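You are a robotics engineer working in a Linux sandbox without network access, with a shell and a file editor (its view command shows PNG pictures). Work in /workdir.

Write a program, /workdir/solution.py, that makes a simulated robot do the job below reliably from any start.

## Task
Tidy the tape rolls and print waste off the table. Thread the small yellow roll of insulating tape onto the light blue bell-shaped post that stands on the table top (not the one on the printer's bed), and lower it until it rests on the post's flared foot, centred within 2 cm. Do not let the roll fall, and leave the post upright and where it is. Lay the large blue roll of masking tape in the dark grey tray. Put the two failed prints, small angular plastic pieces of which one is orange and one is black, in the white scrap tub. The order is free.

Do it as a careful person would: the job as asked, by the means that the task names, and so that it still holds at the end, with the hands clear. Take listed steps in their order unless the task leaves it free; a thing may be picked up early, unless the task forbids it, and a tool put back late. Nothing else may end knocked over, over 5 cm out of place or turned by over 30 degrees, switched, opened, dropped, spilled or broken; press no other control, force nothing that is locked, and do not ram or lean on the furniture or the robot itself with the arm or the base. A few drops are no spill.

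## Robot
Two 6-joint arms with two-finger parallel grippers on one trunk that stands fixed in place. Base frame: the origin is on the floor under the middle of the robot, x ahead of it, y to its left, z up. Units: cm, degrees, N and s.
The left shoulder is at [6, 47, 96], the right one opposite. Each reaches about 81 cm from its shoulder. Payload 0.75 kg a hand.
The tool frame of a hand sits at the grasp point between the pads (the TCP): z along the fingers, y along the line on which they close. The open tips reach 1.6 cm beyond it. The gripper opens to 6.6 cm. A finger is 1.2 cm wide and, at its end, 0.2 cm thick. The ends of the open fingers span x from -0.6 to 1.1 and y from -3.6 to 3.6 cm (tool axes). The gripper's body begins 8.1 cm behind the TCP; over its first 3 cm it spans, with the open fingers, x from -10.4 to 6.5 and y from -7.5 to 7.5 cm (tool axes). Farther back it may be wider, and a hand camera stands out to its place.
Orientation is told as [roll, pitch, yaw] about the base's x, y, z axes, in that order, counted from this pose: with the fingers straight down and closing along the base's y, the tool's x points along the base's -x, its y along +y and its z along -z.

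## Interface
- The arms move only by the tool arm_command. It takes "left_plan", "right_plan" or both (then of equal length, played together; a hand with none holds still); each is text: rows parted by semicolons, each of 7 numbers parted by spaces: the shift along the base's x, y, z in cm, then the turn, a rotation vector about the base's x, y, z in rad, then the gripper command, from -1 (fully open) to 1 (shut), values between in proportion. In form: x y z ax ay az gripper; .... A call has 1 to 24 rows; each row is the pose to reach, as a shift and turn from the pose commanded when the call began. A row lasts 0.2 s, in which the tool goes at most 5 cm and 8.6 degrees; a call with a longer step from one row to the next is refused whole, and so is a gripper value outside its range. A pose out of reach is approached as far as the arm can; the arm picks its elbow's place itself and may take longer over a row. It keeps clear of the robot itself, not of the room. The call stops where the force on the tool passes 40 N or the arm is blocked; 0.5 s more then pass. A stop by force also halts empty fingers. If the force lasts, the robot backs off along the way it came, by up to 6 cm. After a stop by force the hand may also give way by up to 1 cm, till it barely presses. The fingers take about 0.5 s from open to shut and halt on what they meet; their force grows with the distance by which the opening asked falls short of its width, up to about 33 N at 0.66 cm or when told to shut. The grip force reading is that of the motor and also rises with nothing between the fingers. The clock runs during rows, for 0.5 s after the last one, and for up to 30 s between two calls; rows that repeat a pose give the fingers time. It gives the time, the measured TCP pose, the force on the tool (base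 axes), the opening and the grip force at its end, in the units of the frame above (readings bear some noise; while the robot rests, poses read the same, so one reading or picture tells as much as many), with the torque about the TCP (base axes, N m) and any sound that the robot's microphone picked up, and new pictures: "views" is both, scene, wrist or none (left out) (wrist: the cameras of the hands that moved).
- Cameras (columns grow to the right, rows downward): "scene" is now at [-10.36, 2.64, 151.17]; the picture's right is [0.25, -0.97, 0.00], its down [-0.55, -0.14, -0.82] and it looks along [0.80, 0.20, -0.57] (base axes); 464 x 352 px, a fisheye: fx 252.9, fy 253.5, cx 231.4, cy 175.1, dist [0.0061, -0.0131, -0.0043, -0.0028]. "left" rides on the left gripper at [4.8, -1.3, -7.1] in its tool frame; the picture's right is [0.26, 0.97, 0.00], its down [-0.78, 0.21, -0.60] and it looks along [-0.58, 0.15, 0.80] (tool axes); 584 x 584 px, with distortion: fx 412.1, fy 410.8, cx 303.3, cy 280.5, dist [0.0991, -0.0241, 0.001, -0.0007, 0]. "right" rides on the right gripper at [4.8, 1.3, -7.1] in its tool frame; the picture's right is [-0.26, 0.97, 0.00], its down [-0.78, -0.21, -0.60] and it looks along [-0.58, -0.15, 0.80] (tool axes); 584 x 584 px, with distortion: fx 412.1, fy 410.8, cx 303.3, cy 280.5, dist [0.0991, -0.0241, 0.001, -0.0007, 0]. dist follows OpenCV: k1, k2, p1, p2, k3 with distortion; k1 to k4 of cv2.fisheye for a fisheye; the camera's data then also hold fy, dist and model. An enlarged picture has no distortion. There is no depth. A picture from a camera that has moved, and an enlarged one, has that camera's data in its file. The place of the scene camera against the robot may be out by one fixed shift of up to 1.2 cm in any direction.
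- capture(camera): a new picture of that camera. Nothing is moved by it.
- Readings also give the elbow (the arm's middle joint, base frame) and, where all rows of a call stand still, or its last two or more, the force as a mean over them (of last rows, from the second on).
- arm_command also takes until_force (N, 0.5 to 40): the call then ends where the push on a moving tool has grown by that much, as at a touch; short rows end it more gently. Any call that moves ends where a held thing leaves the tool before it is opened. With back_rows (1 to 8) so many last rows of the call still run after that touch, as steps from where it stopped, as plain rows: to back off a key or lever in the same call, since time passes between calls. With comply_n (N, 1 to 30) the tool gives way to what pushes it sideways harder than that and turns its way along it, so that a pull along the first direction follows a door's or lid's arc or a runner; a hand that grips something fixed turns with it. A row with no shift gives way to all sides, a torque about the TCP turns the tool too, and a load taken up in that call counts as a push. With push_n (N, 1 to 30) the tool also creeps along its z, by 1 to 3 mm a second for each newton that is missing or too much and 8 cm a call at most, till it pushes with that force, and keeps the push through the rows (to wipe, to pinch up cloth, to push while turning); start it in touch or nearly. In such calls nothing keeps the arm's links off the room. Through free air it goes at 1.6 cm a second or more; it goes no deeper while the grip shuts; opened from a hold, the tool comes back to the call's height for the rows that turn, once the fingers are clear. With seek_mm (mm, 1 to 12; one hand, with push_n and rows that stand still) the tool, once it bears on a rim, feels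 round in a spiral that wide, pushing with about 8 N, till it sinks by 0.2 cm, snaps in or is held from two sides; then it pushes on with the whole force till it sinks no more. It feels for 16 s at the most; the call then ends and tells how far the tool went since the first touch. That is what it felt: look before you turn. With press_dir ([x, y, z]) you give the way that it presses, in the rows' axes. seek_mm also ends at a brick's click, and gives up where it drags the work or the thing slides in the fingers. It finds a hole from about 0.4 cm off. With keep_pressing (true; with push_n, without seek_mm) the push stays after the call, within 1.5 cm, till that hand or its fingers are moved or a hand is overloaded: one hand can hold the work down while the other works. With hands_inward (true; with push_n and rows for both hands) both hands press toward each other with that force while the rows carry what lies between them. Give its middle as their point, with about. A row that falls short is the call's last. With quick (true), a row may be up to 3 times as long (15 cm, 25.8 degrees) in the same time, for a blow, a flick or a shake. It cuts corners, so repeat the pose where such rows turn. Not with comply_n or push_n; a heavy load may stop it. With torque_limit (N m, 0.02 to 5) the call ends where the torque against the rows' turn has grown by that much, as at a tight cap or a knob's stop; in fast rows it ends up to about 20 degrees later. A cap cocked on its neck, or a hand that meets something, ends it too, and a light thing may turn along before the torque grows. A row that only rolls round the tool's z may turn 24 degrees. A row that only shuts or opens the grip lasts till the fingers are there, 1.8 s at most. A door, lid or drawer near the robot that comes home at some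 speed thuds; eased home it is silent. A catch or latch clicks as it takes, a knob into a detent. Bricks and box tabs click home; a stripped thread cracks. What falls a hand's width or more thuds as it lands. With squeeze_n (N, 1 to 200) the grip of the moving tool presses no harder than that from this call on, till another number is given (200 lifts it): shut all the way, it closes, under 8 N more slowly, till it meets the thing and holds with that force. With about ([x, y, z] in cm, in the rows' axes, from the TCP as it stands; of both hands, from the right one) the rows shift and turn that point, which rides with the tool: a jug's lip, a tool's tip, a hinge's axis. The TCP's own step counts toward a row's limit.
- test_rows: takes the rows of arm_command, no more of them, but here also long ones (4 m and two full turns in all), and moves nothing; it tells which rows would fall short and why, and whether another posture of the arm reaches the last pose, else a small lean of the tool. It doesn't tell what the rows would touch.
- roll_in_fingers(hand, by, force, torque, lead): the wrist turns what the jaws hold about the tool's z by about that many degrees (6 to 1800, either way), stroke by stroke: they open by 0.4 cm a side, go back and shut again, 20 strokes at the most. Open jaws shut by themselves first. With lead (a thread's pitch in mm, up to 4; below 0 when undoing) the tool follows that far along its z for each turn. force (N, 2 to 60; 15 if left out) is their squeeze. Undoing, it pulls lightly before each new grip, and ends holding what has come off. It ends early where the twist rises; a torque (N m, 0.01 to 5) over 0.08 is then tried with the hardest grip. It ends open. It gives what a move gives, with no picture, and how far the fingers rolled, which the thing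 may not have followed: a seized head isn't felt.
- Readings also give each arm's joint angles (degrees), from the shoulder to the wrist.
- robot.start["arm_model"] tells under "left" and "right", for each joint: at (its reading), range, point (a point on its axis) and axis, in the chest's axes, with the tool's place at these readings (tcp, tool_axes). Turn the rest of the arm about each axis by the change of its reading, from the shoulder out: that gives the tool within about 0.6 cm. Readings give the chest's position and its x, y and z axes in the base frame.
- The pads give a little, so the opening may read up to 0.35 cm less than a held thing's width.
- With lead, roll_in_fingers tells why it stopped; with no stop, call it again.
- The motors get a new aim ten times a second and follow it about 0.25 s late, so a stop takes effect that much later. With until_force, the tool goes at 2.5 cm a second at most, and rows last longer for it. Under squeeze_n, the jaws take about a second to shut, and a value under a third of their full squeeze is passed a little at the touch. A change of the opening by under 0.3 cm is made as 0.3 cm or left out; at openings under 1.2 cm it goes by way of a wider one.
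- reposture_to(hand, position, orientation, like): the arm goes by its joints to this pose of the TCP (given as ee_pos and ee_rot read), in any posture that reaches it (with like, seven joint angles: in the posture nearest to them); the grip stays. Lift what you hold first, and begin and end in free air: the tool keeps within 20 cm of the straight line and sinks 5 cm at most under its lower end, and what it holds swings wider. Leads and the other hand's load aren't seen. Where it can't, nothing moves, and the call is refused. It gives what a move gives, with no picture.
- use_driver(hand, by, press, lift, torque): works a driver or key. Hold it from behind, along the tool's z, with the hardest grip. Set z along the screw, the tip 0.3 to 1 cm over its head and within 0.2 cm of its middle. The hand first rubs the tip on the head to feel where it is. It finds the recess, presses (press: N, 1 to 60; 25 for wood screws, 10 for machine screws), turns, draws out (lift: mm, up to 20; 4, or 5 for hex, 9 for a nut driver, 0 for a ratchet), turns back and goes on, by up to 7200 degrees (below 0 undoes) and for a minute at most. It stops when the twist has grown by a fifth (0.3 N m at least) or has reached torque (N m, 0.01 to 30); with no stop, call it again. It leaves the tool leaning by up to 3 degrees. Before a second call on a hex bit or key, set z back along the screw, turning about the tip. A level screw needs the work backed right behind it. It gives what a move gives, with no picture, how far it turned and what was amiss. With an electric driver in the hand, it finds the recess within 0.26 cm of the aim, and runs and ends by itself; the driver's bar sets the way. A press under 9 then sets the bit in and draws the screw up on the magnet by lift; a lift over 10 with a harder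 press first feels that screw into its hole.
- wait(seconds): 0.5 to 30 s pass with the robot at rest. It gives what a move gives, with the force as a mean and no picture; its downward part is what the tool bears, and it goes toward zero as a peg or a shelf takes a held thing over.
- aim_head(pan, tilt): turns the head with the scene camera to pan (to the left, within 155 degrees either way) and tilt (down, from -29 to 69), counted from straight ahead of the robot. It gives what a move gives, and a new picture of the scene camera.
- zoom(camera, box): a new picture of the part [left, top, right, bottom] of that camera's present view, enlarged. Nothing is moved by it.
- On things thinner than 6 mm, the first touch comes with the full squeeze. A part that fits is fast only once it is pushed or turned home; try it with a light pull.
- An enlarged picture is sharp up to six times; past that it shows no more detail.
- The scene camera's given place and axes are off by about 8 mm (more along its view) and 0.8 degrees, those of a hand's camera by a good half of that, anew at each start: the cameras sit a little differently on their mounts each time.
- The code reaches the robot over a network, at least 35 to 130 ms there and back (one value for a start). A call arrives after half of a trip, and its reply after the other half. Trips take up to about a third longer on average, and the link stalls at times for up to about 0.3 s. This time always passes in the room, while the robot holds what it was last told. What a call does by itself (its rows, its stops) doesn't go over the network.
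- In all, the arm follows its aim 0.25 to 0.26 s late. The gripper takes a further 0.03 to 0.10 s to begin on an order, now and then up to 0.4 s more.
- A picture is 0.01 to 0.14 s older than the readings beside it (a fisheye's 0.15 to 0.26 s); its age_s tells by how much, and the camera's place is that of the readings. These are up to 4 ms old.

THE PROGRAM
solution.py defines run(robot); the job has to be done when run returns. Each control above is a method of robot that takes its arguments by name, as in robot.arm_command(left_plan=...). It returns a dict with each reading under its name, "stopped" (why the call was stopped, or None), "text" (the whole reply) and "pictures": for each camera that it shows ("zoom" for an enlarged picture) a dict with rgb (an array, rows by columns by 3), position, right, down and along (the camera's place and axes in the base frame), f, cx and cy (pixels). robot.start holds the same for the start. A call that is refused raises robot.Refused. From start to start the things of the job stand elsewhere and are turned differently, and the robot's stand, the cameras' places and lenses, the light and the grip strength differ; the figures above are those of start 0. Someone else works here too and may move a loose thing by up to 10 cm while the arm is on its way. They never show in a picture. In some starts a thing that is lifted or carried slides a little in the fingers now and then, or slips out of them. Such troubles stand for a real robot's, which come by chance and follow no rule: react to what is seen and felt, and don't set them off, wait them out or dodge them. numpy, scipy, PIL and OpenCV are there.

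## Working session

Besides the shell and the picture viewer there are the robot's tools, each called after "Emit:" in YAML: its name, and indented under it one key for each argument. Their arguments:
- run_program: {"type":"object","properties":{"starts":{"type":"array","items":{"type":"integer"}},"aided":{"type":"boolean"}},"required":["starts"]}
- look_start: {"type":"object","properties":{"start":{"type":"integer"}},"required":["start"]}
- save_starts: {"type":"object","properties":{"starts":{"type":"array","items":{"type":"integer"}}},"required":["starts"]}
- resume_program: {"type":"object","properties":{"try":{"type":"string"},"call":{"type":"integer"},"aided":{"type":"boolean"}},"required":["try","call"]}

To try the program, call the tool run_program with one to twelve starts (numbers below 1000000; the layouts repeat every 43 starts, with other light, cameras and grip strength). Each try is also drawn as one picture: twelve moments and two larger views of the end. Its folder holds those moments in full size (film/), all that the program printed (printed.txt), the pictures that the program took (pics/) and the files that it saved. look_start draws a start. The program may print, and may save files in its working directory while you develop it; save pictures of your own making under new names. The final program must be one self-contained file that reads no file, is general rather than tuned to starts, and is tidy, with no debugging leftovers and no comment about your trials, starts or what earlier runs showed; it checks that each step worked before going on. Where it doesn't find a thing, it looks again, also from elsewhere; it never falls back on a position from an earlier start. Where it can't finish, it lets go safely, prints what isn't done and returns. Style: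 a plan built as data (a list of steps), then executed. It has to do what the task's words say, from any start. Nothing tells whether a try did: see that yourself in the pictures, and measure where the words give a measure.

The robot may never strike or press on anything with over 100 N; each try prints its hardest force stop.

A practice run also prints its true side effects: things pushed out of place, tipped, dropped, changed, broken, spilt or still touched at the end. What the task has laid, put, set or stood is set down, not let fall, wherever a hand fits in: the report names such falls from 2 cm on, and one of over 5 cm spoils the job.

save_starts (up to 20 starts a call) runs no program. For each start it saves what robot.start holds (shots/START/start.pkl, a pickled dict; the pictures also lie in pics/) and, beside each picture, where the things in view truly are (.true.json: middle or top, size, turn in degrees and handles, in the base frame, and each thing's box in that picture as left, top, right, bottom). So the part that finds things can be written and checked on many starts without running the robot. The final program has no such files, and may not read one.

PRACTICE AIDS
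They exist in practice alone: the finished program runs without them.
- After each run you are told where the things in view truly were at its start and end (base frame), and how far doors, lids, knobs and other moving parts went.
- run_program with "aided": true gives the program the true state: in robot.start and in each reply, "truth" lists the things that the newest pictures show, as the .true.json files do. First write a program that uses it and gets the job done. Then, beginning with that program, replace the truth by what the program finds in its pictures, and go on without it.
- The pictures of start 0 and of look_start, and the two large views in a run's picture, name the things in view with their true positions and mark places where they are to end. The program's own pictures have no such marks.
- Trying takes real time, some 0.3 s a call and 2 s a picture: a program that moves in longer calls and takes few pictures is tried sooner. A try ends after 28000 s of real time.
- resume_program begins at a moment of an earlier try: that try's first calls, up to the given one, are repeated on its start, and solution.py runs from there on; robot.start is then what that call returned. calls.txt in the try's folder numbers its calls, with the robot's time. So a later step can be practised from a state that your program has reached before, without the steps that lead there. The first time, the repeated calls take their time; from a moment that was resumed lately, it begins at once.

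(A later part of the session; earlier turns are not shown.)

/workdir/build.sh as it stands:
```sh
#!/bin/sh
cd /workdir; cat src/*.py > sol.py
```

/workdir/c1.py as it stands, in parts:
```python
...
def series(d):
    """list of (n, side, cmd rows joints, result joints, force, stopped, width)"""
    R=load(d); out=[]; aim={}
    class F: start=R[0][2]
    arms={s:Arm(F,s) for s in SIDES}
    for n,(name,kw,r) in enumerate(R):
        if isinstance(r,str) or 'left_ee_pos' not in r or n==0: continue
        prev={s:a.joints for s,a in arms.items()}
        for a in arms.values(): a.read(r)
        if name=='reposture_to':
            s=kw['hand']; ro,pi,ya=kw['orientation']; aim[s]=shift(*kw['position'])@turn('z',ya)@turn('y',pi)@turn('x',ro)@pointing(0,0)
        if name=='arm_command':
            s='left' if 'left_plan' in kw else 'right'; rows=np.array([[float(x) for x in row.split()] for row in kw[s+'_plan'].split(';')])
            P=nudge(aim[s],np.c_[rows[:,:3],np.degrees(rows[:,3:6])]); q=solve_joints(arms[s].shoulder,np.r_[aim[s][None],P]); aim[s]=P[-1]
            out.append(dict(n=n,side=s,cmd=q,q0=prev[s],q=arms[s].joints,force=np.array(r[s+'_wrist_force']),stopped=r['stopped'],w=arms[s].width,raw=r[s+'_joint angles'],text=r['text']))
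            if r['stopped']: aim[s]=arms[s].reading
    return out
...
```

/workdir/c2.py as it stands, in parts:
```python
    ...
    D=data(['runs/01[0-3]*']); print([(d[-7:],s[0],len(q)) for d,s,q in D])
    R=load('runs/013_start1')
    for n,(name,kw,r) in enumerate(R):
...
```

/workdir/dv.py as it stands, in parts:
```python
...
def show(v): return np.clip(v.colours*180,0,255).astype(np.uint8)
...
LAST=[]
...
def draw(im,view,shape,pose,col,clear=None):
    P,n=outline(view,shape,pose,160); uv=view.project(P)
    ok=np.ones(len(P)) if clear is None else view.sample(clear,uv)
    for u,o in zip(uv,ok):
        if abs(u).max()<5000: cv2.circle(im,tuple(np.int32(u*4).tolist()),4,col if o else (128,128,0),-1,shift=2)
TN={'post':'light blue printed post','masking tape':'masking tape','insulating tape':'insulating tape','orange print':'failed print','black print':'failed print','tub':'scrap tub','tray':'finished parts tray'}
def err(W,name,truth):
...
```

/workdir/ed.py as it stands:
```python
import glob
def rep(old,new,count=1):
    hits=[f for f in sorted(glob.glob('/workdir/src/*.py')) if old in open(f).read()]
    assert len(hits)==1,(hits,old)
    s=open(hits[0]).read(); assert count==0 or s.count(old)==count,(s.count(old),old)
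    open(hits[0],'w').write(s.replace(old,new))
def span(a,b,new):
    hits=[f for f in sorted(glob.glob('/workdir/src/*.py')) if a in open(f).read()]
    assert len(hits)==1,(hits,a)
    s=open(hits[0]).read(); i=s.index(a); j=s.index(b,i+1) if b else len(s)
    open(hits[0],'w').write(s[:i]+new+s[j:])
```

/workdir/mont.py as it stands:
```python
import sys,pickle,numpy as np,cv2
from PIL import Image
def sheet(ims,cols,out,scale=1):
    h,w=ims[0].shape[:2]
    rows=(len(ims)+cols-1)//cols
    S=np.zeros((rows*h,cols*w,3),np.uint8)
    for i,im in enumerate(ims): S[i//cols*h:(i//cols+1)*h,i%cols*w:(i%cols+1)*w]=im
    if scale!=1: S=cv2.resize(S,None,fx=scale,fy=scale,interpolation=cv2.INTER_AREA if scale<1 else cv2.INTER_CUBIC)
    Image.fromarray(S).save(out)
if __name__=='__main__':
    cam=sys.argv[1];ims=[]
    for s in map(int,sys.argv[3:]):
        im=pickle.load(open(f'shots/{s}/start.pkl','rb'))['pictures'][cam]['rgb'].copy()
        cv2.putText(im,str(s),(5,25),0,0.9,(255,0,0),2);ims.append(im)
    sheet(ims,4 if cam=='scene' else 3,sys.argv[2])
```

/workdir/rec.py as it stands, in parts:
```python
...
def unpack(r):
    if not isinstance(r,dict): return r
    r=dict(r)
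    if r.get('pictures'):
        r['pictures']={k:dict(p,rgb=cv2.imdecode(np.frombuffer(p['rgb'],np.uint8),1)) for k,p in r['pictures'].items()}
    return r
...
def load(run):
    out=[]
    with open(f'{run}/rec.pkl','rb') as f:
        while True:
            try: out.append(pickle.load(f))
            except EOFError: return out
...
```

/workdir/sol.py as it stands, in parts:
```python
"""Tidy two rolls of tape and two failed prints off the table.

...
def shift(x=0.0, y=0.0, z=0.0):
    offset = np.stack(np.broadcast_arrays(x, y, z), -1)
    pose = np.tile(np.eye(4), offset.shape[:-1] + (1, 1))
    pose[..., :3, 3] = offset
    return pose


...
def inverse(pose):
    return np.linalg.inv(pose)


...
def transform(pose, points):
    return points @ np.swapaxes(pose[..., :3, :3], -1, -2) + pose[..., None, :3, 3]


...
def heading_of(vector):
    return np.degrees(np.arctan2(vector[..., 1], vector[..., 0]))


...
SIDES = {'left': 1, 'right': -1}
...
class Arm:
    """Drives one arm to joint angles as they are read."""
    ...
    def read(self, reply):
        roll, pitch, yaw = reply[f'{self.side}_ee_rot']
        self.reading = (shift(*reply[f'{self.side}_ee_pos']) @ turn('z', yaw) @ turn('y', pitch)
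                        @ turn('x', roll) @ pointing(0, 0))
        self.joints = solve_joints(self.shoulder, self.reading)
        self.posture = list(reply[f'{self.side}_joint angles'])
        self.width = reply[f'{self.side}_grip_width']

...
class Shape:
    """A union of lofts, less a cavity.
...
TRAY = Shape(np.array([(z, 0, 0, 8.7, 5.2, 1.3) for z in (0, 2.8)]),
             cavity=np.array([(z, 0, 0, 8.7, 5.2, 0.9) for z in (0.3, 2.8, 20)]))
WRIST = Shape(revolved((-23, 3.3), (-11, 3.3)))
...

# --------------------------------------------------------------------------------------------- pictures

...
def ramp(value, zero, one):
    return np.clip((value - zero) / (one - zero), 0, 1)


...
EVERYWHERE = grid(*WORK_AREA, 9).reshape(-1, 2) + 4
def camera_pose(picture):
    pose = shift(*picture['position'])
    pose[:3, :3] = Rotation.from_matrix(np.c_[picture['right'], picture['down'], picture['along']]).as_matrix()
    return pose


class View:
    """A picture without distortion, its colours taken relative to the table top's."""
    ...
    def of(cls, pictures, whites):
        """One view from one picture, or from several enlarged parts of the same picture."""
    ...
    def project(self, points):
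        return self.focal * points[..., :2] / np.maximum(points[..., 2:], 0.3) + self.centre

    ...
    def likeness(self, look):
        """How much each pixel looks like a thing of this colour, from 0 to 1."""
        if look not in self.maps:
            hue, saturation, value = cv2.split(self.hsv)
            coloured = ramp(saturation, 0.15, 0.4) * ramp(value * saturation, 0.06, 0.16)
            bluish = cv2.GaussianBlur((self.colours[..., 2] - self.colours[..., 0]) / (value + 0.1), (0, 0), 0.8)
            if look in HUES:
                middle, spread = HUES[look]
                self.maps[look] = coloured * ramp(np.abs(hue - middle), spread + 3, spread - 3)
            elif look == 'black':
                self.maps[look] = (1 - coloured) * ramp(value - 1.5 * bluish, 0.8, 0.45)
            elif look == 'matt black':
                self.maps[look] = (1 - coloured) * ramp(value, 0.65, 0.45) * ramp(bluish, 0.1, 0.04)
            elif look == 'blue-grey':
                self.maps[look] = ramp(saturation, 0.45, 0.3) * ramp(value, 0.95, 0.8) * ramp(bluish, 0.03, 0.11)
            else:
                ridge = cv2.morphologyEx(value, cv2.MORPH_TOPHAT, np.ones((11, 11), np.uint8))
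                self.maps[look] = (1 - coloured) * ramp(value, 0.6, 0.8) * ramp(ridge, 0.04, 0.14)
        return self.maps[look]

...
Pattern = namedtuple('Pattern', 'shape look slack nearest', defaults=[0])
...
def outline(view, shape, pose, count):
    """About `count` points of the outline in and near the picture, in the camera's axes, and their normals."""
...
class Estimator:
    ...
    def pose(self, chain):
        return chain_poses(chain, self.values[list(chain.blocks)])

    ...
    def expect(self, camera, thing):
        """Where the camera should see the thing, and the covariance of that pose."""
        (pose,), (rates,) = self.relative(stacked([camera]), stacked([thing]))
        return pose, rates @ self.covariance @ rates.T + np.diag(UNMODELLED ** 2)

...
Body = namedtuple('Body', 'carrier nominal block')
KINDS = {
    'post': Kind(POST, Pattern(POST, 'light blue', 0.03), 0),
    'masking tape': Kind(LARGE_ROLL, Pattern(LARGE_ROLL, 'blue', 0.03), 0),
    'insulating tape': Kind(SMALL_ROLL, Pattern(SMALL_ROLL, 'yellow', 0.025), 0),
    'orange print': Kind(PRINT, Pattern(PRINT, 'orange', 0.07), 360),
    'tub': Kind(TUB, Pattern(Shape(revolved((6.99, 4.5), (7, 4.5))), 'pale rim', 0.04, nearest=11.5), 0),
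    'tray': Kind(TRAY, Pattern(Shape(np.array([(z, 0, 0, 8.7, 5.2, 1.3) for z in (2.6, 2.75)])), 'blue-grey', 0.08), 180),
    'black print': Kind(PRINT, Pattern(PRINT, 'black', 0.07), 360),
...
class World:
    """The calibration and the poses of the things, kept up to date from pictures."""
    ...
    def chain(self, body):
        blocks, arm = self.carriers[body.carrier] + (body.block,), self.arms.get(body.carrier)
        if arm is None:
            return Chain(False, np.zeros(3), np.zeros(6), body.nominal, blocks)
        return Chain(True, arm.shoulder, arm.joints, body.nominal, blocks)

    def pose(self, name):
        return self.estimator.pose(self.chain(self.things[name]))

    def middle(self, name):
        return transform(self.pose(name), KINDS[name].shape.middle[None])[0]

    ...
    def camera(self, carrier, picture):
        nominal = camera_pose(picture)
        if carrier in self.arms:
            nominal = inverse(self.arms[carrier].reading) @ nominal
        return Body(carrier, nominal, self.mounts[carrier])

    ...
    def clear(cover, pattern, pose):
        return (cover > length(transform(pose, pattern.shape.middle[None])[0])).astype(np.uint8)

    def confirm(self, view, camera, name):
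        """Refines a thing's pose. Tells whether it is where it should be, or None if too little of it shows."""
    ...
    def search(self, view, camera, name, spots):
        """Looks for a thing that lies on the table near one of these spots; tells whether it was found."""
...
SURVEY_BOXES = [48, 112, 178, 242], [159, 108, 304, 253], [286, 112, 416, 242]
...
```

```bash
cd /workdir && cat > p1.py <<'E'
import glob,sys,numpy as np,cv2
from rec import *
from sol import *
from mont import sheet
RUNS=[d for d in sorted(glob.glob('runs/01[1-9]*')+glob.glob('runs/0[2-9]*')) if not d.startswith(('runs/012','runs/013'))]
def survey(d):
    R=load(d); Z=[(unpack(r)) for n,kw,r in R if n=='zoom'][:3]
    tr={}
    for n,kw,r in R[:8]:
        if isinstance(r,dict):
            for t in r.get('truth') or []: tr[t['name'],round(t['centre'][0]/3),round(t['centre'][1]/3)]=t
    pics=[z['pictures']['zoom'] for z in Z]
    return View.of(pics,[]),pics,list(tr.values())
def heat(a,lo=0,hi=1): return cv2.applyColorMap(np.clip((a-lo)/(hi-lo)*255,0,255).astype(np.uint8),cv2.COLORMAP_TURBO)[...,::-1].copy()
if __name__=='__main__':
    ims=[]
    for d in RUNS:
        v,pics,tr=survey(d); t=[t for t in tr if 'tray' in t['name']][0]
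        u=v.project(transform(inverse(camera_pose(pics[0])),np.array([t['centre']])))[0]
        im=np.clip(v.colours*220,0,255).astype(np.uint8)
        for a in (im,heat(v.likeness('blue-grey'))):
            c=cv2.getRectSubPix(a,(260,190),tuple(map(float,u))); cv2.putText(c,d[14:],(3,15),0,0.5,(255,0,0),1); ims.append(c)
    sheet(ims,6,'v/a.png',1)
E
python p1.py
```

```text
numpy/_core/fromnumeric.py:3860: RuntimeWarning: Mean of empty slice.
  return _methods._mean(a, axis=axis, dtype=dtype,
numpy/_core/_methods.py:144: RuntimeWarning: invalid value encountered in scalar divide
  ret = ret.dtype.type(ret / rcount)
Traceback (most recent call last):
  File "/workdir/p1.py", line 18, in <module>
    v,pics,tr=survey(d); t=[t for t in tr if 'tray' in t['name']][0]
              ~~~~~~^^^
  File "/workdir/p1.py", line 13, in survey
    return View.of(pics,[]),pics,list(tr.values())
           ~~~~~~~^^^^^^^^^
  File "/workdir/sol.py", line 343, in of
    low, high = np.min(spans, (0, 1)).round(), np.max(spans, (0, 1)).round()
                ~~~~~~^^^^^^^^^^^^^^^
numpy.exceptions.AxisError: axis 1 is out of bounds for array of dimension 1
```

View /workdir/v/a.png

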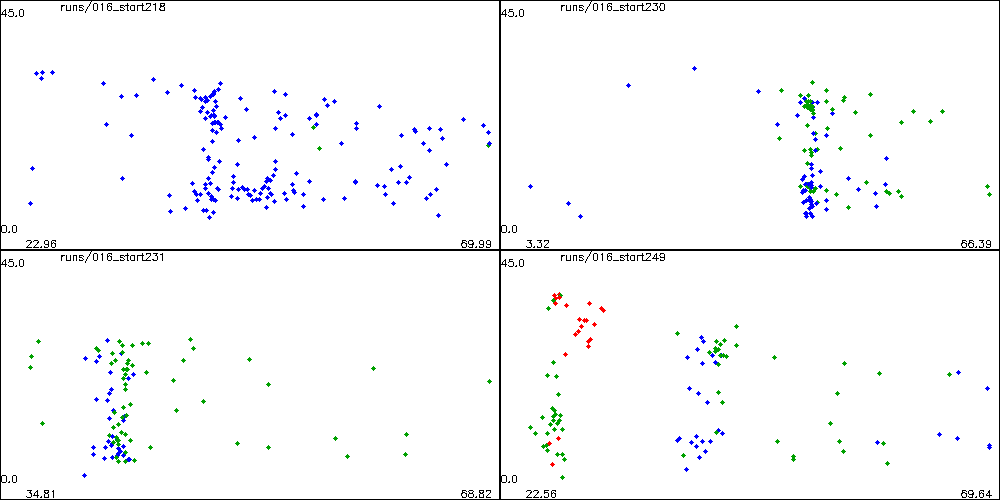

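```bash
cd /workdir && for d in runs/01*; do echo $d $(ls -la $d/rec.pkl 2>/dev/null | awk '{print $5}') $(python -c "
import rec,sys
try: L=rec.load('$d'); print(len(L),sum(l[0]=='zoom' for l in L),sum(l[0]=='capture' for l in L))
except Exception as e: print(e)"); done
```

```text
runs/010_start2 4162283 39 3 3
runs/011_start46 4501259 19 3 5
runs/011_start48 4805449 19 3 5
runs/011_start52 4644680 19 3 5
runs/011_start57 4896621 19 3 5
runs/011_start58 5295234 19 3 5
runs/011_start59 4889539 19 3 5
runs/011_start69 4660872 19 3 5
runs/011_start77 4436685 19 3 5
runs/011_start81 4674544 19 3 5
runs/011_start83 4832615 19 3 5
runs/012_start1 19074541 94 27 20
runs/013_start1 33289084 208 18 62
runs/014_start129 1559874 65 0 0
runs/014_start172 1516383 65 0 0
runs/014_start43 1522942 65 0 0
runs/014_start86 1481067 65 0 0
runs/015_start44 25262333 137 19 42
runs/016_start218 86399884 464 74 143
runs/016_start230 74282225 351 87 96
runs/016_start231 77796088 337 84 97
runs/016_start249 64124977 418 67 103
```

```bash
cd /workdir && sed -i "s/('runs\/012','runs\/013')/('runs\/012','runs\/013','runs\/014')/" p1.py && python p1.py
```

```text
(no output)
```

View /workdir/v/a.png

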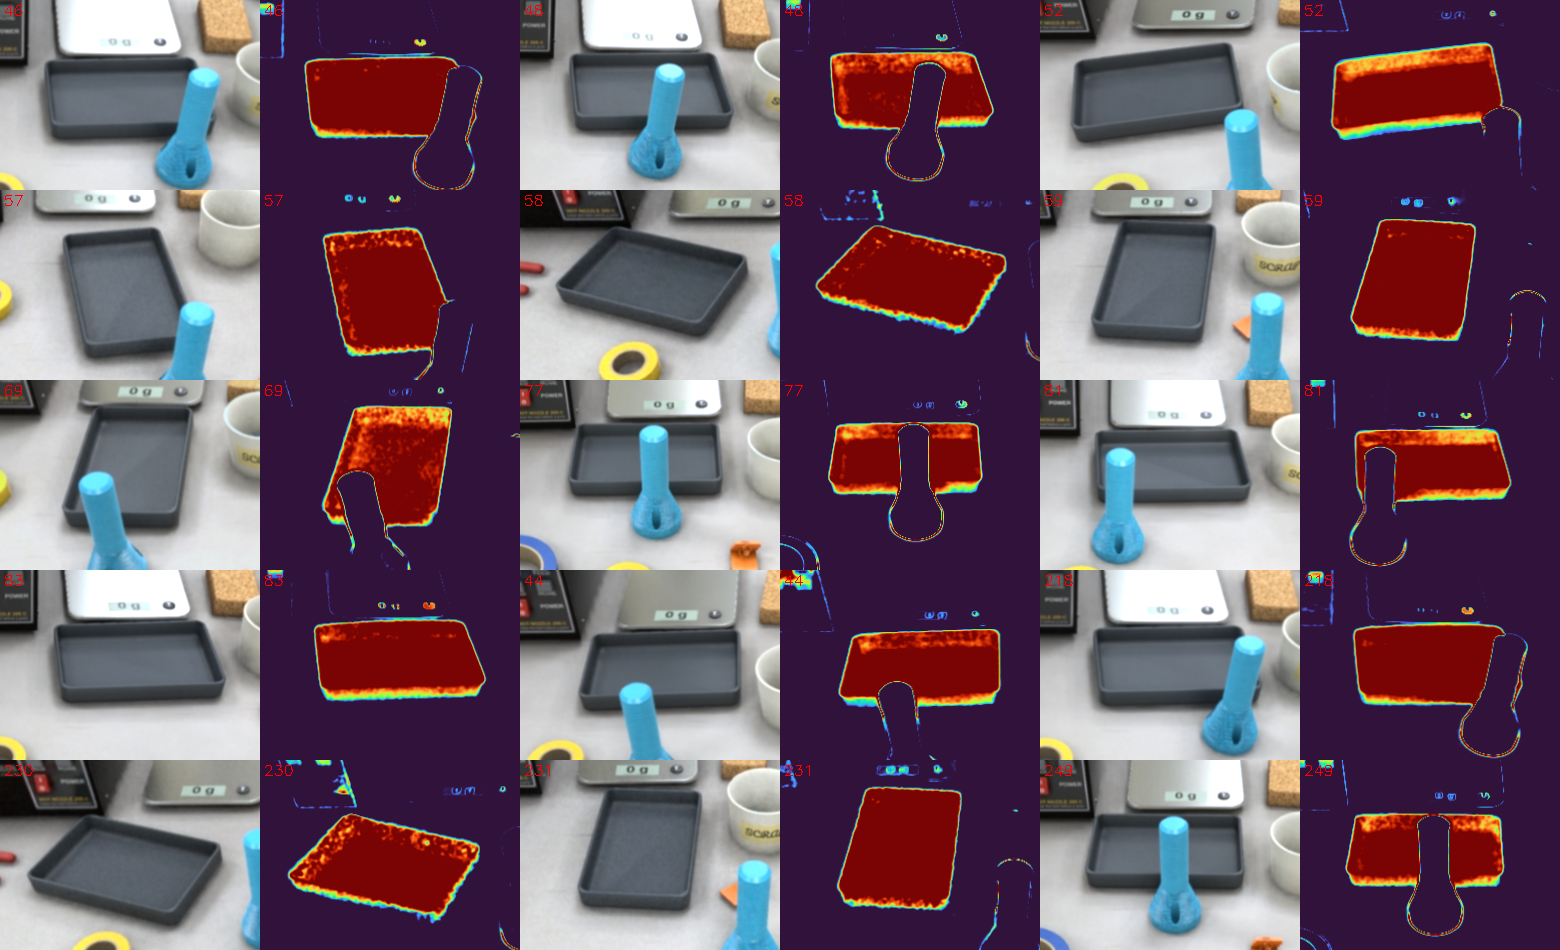

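```bash
cd /workdir && cat > p2.py <<'E'
"""perception-only pass over recorded runs: the static things, movable ones put from the truth as occluders"""
import sys,glob,pickle,os,numpy as np,cv2
import sol
from sol import *
from rec import load,unpack
from p1 import RUNS
from dv import LAST,draw,show,heat
from mont import sheet
TN={'light blue printed post':'post','masking tape':'masking tape','insulating tape':'insulating tape','scrap tub':'tub','finished parts tray':'tray'}
def frames(d,limit=999):
    R=load(d)
    class F: start=unpack(R[0][2])
    arms={k:Arm(F,k) for k in SIDES}; W=World(arms); wh={k:[] for k in ('head','left','right')}; truth={}; i=0
    while i<min(len(R),limit):
        n,kw,r=R[i]; i+=1
        if not isinstance(r,dict): continue
        grp=[r]
        if n=='zoom' and kw['box']==SURVEY_BOXES[0]: grp+=[R[i][2],R[i+1][2]]; i+=2
        prints=[]
        for g in grp:
            for t in g.get('truth') or []:
                if t['name'] in TN: truth[TN[t['name']]]=t
                if t['name']=='failed print' and not any(p['centre']==t['centre'] for p in prints): prints.append(t)
        if 'left_ee_pos' in r:
            for a in arms.values(): a.read(r)
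        if n in('zoom','capture'):
            c='head' if n=='zoom' else kw['camera']; pics=[unpack(g)['pictures']['zoom' if n=='zoom' else c] for g in grp]
            yield i-1,W,View.of(pics,wh[c]),W.camera(c,pics[0]),truth,prints
def occluders(W,truth):
    for n in ('masking tape','insulating tape'):
        if n in truth:
            c=truth[n]['centre']; W.things[n]=Body('table',shift(c[0],c[1],c[2]-KINDS[n].shape.middle[2]),W.exact)
def one(d,ims,limit=170):
    first=True; out=[]; no=0; sups=[]
    for i,W,v,cam,truth,prints in frames(d,limit):
        occluders(W,truth); W.estimator.time+=1
        if first:
            for n in ('post','tub','tray'): LAST.clear(); ok=W.search(v,cam,n,EVERYWHERE)
            out.append(f"{ok} {max(l[4].support for l in LAST if l[4]):.2f}"); first=False
            if not ok: break
            e=lambda n:W.middle(n)-truth[n]['centre']
            ye=lambda:(heading_of(W.pose('tray')[:3,0])-heading_of(W.middle('tub')-W.middle('post'))-truth['tray']['yaw']+heading_of(np.subtract(truth['tub']['centre'],truth['post']['centre']))+90)%180-90
            out.append(f"{e('tray')-(e('tub')+e('post'))/2} {ye():.1f}")
            continue
        if cam.carrier!='head' and W.arms[cam.carrier].width>6.5: W.confirm(v,cam,'fingers')
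        for n in ('post','tub','tray'): LAST.clear(); ok=W.confirm(v,cam,n)
        if LAST and LAST[-1][4] and ok is not None:
            f=LAST[-1][4]; sups.append(f.support); no+=ok is False
            if f.support<0.7 or not ok:
                im=show(v); draw(im,v,KINDS['tray'].pattern.shape,f.pose,(0,255,0) if ok else (255,0,0),LAST[-1][0]); im=cv2.resize(im,(400,400)); cv2.putText(im,f"{d[14:]}:{i} {f.support:.2f}/{f.surprise:.0f}",(5,20),0,0.6,(255,0,0),2); ims.append(im)
    else:
        if sups: out.append(f"| n{len(sups)} no{no} sup {np.min(sups):.2f} {np.median(sups):.2f} {e('tray')-(e('tub')+e('post'))/2} {ye():.1f}")
    print(d[5:],*out,flush=True)
if __name__=='__main__':
    ims=[]
    for d in (RUNS if len(sys.argv)<2 else [r for r in RUNS if r[14:] in sys.argv[1:]]): one(d,ims,25 if '230' in d else 170)
    print(len(ims))
    if ims: sheet(ims[::len(ims)//12+1],4,'v/a.png')
E
python - <<'E'
from ed import *
rep("""            elif look == 'blue-grey':
                self.maps[look] = ramp(saturation, 0.45, 0.3) * ramp(value, 0.95, 0.8) * ramp(bluish, 0.03, 0.11)
""","""            elif look == 'blue-grey':
                self.maps[look] = (ramp(saturation, 0.45, 0.3) * ramp(value, 0.95, 0.8) * ramp(bluish, 0.03, 0.11)
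                                   + (1 - coloured) * ramp(value - 1.5 * bluish, 0.65, 0.45)) / 2
""")
rep("Pattern(Shape(np.array([(z, 0, 0, 8.7, 5.2, 1.3) for z in (2.6, 2.75)])), 'blue-grey', 0.08)","Pattern(TRAY, 'blue-grey', 0.08)")
E
cp sol.py /tmp/sol_old.py; time python p2.py > /tmp/old.txt; cat /tmp/old.txt; ./build.sh; time python p2.py
```

```text
011_start46 True 0.66 [ 0.15  0.15 -0.  ] 0.1 | n5 no0 sup 0.76 0.78 [-0.3   0.14 -0.  ] -0.4
011_start48 True 0.82 [ 0.29  0.09 -0.  ] -0.3 | n5 no0 sup 0.73 0.86 [-0.02  0.08  0.  ] -0.1
011_start52 True 0.96 [-0.14  0.12 -0.  ] -0.0 | n5 no0 sup 0.88 0.92 [-0.08  0.09 -0.  ] -0.0
011_start57 True 0.99 [-0.92 -0.12  0.  ] 1.6 | n5 no0 sup 0.62 0.89 [-0.17 -0.02 -0.02] 0.4
011_start58 True 0.91 [-0.28 -0.39  0.  ] 1.7 | n4 no0 sup 0.75 0.82 [-0.69 -0.48 -0.01] 0.7
011_start59 True 0.84 [-0.16 -0.07  0.  ] -0.2 | n4 no0 sup 0.76 0.89 [-0.31 -0.26 -0.02] -0.2
011_start69 True 0.87 [-0.14  0.   -0.  ] -0.2 | n5 no0 sup 0.85 0.93 [-0.28  0.13  0.01] -0.2
011_start77 True 0.80 [ 0.08  0.19 -0.  ] -0.1 | n5 no0 sup 0.72 0.81 [-0.06 -0.   -0.01] 0.3
011_start81 True 0.82 [ 0.23  0.06 -0.  ] -0.6 | n5 no0 sup 0.71 0.80 [ 0.1  -0.06  0.  ] -0.0
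011_start83 True 0.77 [ 0.21  0.21 -0.  ] -0.2 | n5 no0 sup 0.69 0.76 [-0.19  0.17 -0.  ] -0.8
015_start44 True 0.89 [ 0.06 -0.09 -0.  ] 0.4 | n29 no0 sup 0.73 0.91 [-0.02 -0.09  0.01] 0.5
016_start218 False 0.57
016_start230 True 0.96 [-0.24 -0.32 -0.  ] 1.8 | n6 no0 sup 0.65 0.80 [-0.54 -0.17  0.01] 1.0
016_start231 True 0.82 [-0.8  -0.12  0.  ] -0.7 | n45 no0 sup 0.75 0.92 [-0.51 -0.12 -0.06] -0.3
016_start249 True 0.80 [ 0.06  0.06 -0.  ] 0.6 | n36 no0 sup 0.55 0.79 [ 0.03 -0.05  0.  ] 0.3
6
011_start46 True 0.82 [ 0.62 -0.19  0.  ] -0.5 | n5 no0 sup 0.69 0.87 [0.14 0.06 0.01] 0.7
011_start48 True 0.81 [ 1.04 -0.   -0.  ] -0.3 | n5 no0 sup 0.59 0.94 [ 0.01  0.08 -0.  ] -0.6
011_start52 True 0.98 [-0.47  0.03 -0.  ] -0.1 | n5 no0 sup 0.94 0.98 [-0.04  0.09 -0.01] -0.0
011_start57 True 0.90 [-0.29 -0.13 -0.  ] 1.8 | n4 no0 sup 0.90 0.95 [-0.08 -0.03 -0.01] 1.1
011_start58 True 0.99 [-0.15 -0.13 -0.  ] -0.3 | n5 no0 sup 0.97 1.00 [-0.26 -0.01 -0.  ] -0.1
011_start59 True 0.99 [-0.13  0.09 -0.  ] -0.5 | n4 no0 sup 0.99 1.00 [-0.06  0.11 -0.01] -0.7
011_start69 True 0.92 [ 0.56  0.07 -0.  ] -0.3 | n5 no0 sup 0.82 0.88 [0.38 0.09 0.01] 0.2
011_start77 True 0.98 [-0.27  0.16 -0.  ] 0.2 | n5 no0 sup 0.78 0.89 [-0.03 -0.04 -0.03] -0.4
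011_start81 True 0.88 [ 0.51  0.08 -0.  ] -0.6 | n5 no0 sup 0.88 0.95 [ 0.38  0.08 -0.01] -0.3
011_start83 True 0.76 [-0.32  0.17 -0.  ] -0.5 | n5 no0 sup 0.74 0.89 [-0.15  0.11 -0.01] -0.6
015_start44 True 0.96 [-0.22 -0.17 -0.  ] 0.7 | n37 no0 sup 0.74 0.96 [-0.14 -0.08 -0.02] 0.5
016_start218 True 0.76 [ 0.7  -0.12  0.  ] -1.7 | n37 no0 sup 0.77 0.90 [ 2.67 -0.23  0.  ] 8.8
016_start230 True 0.99 [-0.15 -0.12 -0.  ] -0.5 | n6 no0 sup 0.71 0.99 [-0.42 -0.02  0.  ] 0.2
016_start231 True 0.99 [-0.28  0.1  -0.  ] -0.6 | n48 no0 sup 0.90 1.00 [-0.23  0.09 -0.03] -0.6
016_start249 True 0.98 [-0.24  0.07 -0.  ] 0.5 | n35 no0 sup 0.64 0.93 [-0.14 -0.05 -0.04] 0.4
6
real	0m39.976s
user	0m59.018s
sys	0m0.504s

real	0m48.371s
user	1m13.560s
sys	0m0.466s
```

View /workdir/v/a.png

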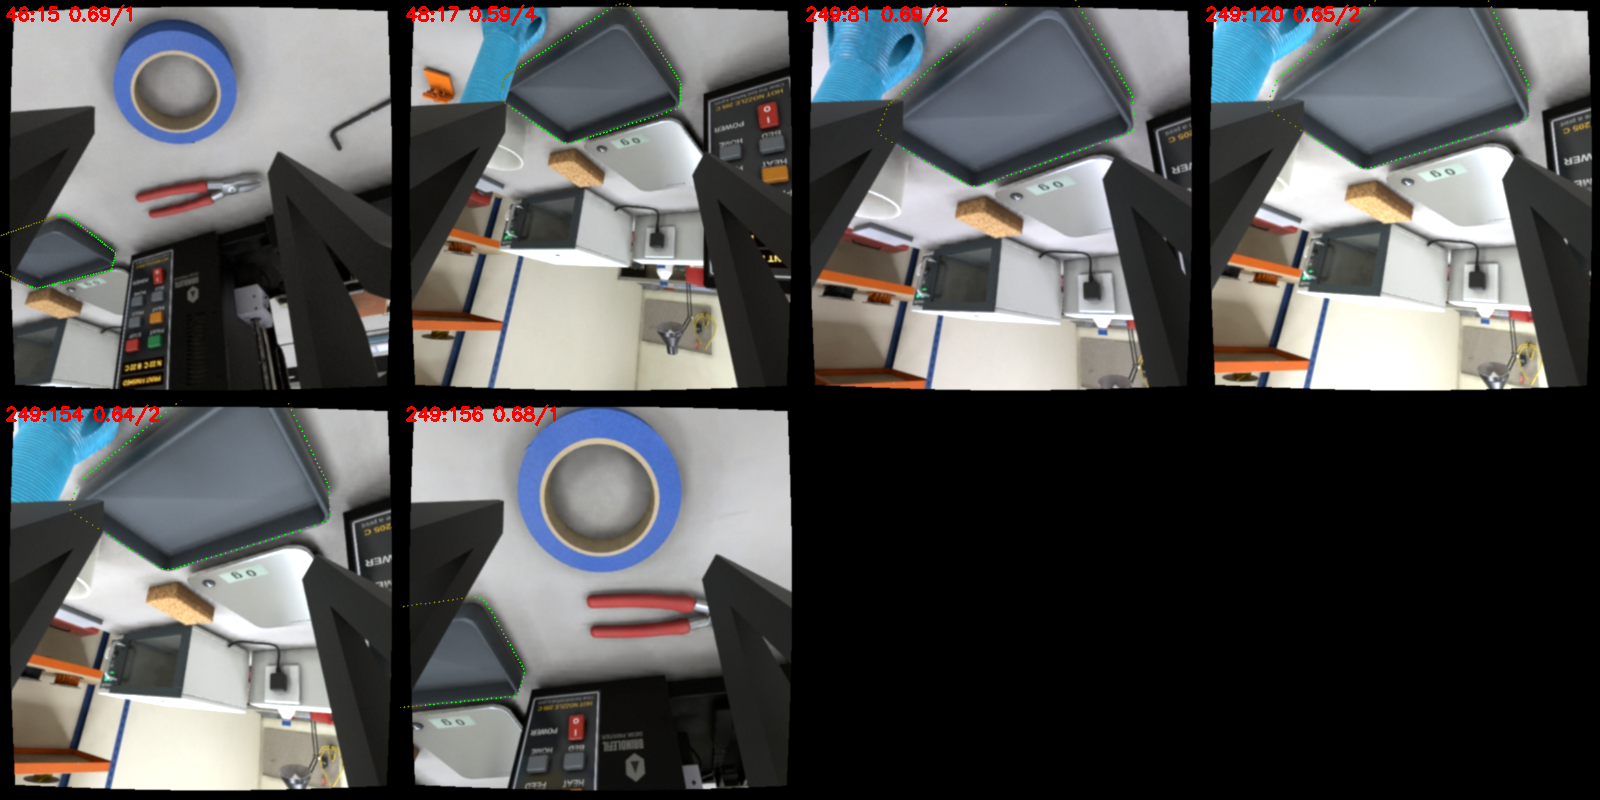

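```bash
cd /workdir && cat > p3.py <<'E'
from p2 import *
ims=[]
for d,ids in (('runs/016_start249',(6,81)),('runs/016_start231',(6,)),('runs/011_start48',(6,17)),('runs/011_start58',(6,))):
    first=True
    for i,W,v,cam,truth,prints in frames(d,max(ids)+1):
        occluders(W,truth); W.estimator.time+=1
        for n in ('post','tub','tray'):
            LAST.clear(); ok=W.search(v,cam,n,EVERYWHERE) if first else W.confirm(v,cam,n)
        first=False
        if i in ids:
            T=W.estimator.expect(W.chain(cam),W.chain(W.things['tray']))[0]
            P,_=outline(v,TRAY,T,120); uv=v.project(P); c=(uv.min(0)+uv.max(0))/2; s=520/np.ptp(uv,axis=0).max()/1.1
            M=np.array([[s,0,260-s*c[0]],[0,s,260-s*c[1]]]); im=cv2.warpAffine(np.clip(v.colours**0.7*230,0,255).astype(np.uint8),M,(520,520),flags=cv2.INTER_CUBIC)
            for u in uv: cv2.circle(im,tuple(np.int32(M@np.r_[u,1]).tolist()),1,(0,255,0),-1)
            ims.append(im)
sheet(ims,3,'v/a.png')
print([t for t in truth.values() if 'tray' in t['name']])
E
python p3.py; python - <<'E'
import rec
L=rec.load('/workdir/runs/016_start218'); last=None
for i,(n,k,r) in enumerate(L):
    for t in (r.get('truth') or []) if isinstance(r,dict) else []:
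        if 'tray' in t['name'] and (t['centre'],t['yaw'])!=last: last=(t['centre'],t['yaw']); print(i,last)
E
```

```text
[{'name': 'finished parts tray', 'centre': [54.5, 27.1, 91.4], 'size': [20.0, 13.0, 2.8], 'yaw': 71.0, 'tilt': 0, 'foot_top_z': [90.0, 92.8]}]
0 ([58.5, -14.5, 91.4], -88.0)
266 ([58.6, -14.5, 91.4], -88.0)
285 ([58.5, -14.5, 91.4], -88.0)
286 ([58.6, -14.5, 91.4], -88.0)
293 ([58.4, -14.5, 91.4], -88.0)
342 ([58.3, -14.6, 91.4], -88.0)
344 ([58.2, -14.6, 91.4], -88.0)
```

View /workdir/v/a.png

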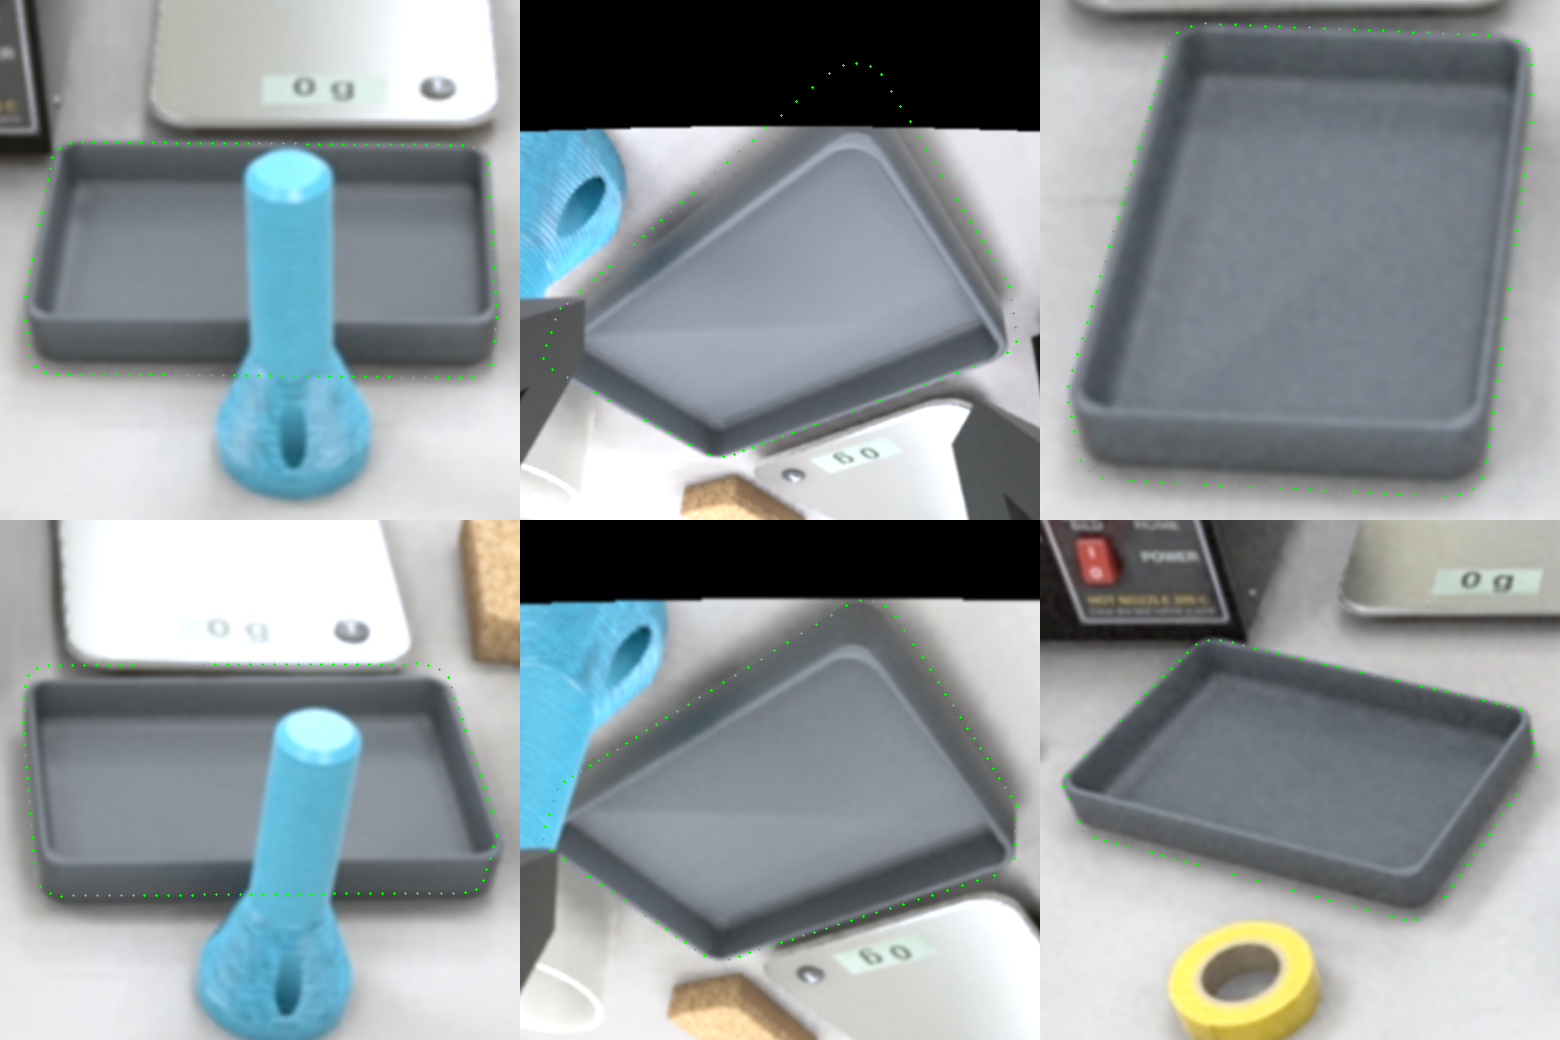

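```bash
cd /workdir && python - <<'E'
from ed import *
rep("""                self.maps[look] = (ramp(saturation, 0.45, 0.3) * ramp(value, 0.95, 0.8) * ramp(bluish, 0.03, 0.11)
                                   + (1 - coloured) * ramp(value - 1.5 * bluish, 0.65, 0.45)) / 2
""","""                self.maps[look] = ramp(saturation, 0.45, 0.3) * ramp(value, 0.95, 0.8) * ramp(bluish, 0.03, 0.11)
""")
rep("for z in (0.3, 2.8, 20)]))","for z in (0.3, 2.8, 20)]), cut=1.4)")
E
./build.sh; time python p2.py
```

```text
011_start46 True 0.92 [ 0.36  0.01 -0.  ] 1.8 | n4 no0 sup 0.88 0.96 [-0.02  0.12 -0.01] 0.4
011_start48 True 0.99 [ 0.33  0.08 -0.  ] -0.6 | n4 no0 sup 0.94 0.98 [-0.03  0.13 -0.01] -0.4
011_start52 True 1.00 [-0.24  0.11 -0.  ] 0.0 | n5 no0 sup 1.00 1.00 [-0.19  0.06 -0.01] -0.0
011_start57 True 1.00 [-0.04  0.08 -0.  ] 0.4 | n4 no0 sup 1.00 1.00 [ 0.   -0.02 -0.02] 0.5
011_start58 True 1.00 [-0.04 -0.06 -0.  ] -0.6 | n4 no0 sup 1.00 1.00 [-0.29 -0.08 -0.01] -0.3
011_start59 True 1.00 [ 0.    0.09 -0.  ] -0.5 | n3 no0 sup 0.98 1.00 [-0.07  0.05 -0.02] -0.8
011_start69 True 0.97 [ 0.2   0.05 -0.  ] -0.4 | n5 no0 sup 0.88 0.96 [-0.11  0.15  0.  ] 0.1
011_start77 True 1.00 [ 0.22  0.19 -0.  ] -0.4 | n5 no0 sup 0.96 0.98 [ 0.03 -0.01 -0.02] 0.2
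011_start81 True 0.97 [ 0.28  0.03 -0.  ] -0.3 | n4 no0 sup 0.95 0.98 [ 0.14 -0.03 -0.01] 0.3
011_start83 True 0.81 [ 0.37  0.18 -0.  ] -0.1 | n4 no0 sup 0.96 0.99 [-0.02  0.21 -0.  ] -0.7
015_start44 True 0.94 [ 0.16 -0.12 -0.  ] 1.1 | n28 no0 sup 0.78 0.98 [-0.02 -0.07 -0.  ] 0.5
016_start218 True 0.86 [ 0.85 -0.22 -0.  ] 3.1 | n16 no0 sup 0.76 0.80 [ 2.64 -0.23  0.01] 10.1
016_start230 True 1.00 [-0.15 -0.18 -0.  ] -0.3 | n6 no0 sup 0.95 1.00 [-0.52 -0.09  0.  ] 0.1
016_start231 True 1.00 [-0.16  0.09 -0.  ] -0.6 | n41 no0 sup 1.00 1.00 [-0.17  0.03 -0.04] -0.6
016_start249 True 1.00 [ 0.19  0.06 -0.  ] 0.1 | n33 no0 sup 0.94 1.00 [ 0.11 -0.05 -0.03] 0.4
0
real	0m47.109s
user	1m11.828s
sys	0m0.499s
```

View /workdir/v/a.png

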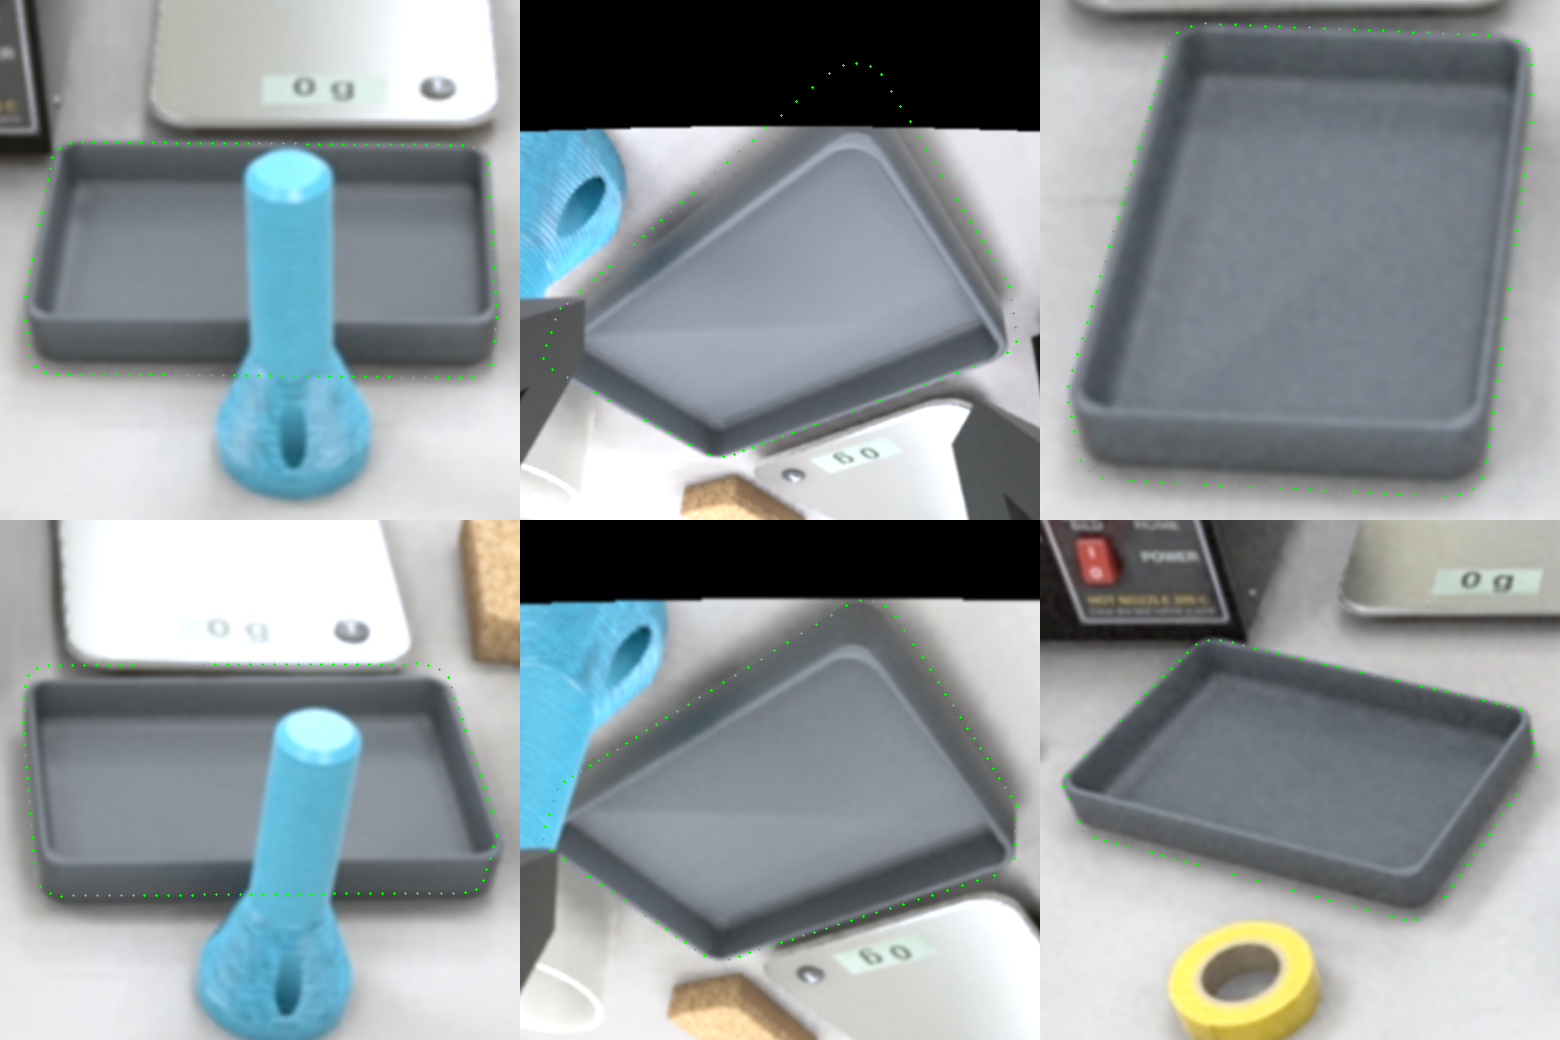

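```bash
cd /workdir && cat > p3.py <<'E'
from p2 import *
ims=[]
for d,ids in (('runs/016_start218',(6,)),('runs/011_start83',(6,))):
    first=True
    for i,W,v,cam,truth,prints in frames(d,max(ids)+1):
        occluders(W,truth); W.estimator.time+=1
        for n in ('post','tub','tray'):
            LAST.clear(); ok=W.search(v,cam,n,EVERYWHERE) if first else W.confirm(v,cam,n)
        first=False
        if i in ids:
            T=W.estimator.expect(W.chain(cam),W.chain(W.things['tray']))[0]
            P,_=outline(v,TRAY,T,120); uv=v.project(P); c=(uv.min(0)+uv.max(0))/2; s=520/np.ptp(uv,axis=0).max()/1.1
            M=np.array([[s,0,260-s*c[0]],[0,s,160-s*c[1]]])
            bl=(v.colours[...,2]-v.colours[...,0])/(v.hsv[...,2]+0.1)
            for a in (np.clip(v.colours**0.7*230,0,255).astype(np.uint8),heat(v.likeness('blue-grey')),heat(bl,-0.1,0.3)):
                im=cv2.warpAffine(a,M,(520,340),flags=cv2.INTER_CUBIC)
                for u in uv: cv2.circle(im,tuple(np.int32(M@np.r_[u,1]).tolist()),1,(0,255,0),-1)
                ims.append(im)
sheet(ims,3,'v/a.png')
E
python p3.py
```

```text
(no output)
```

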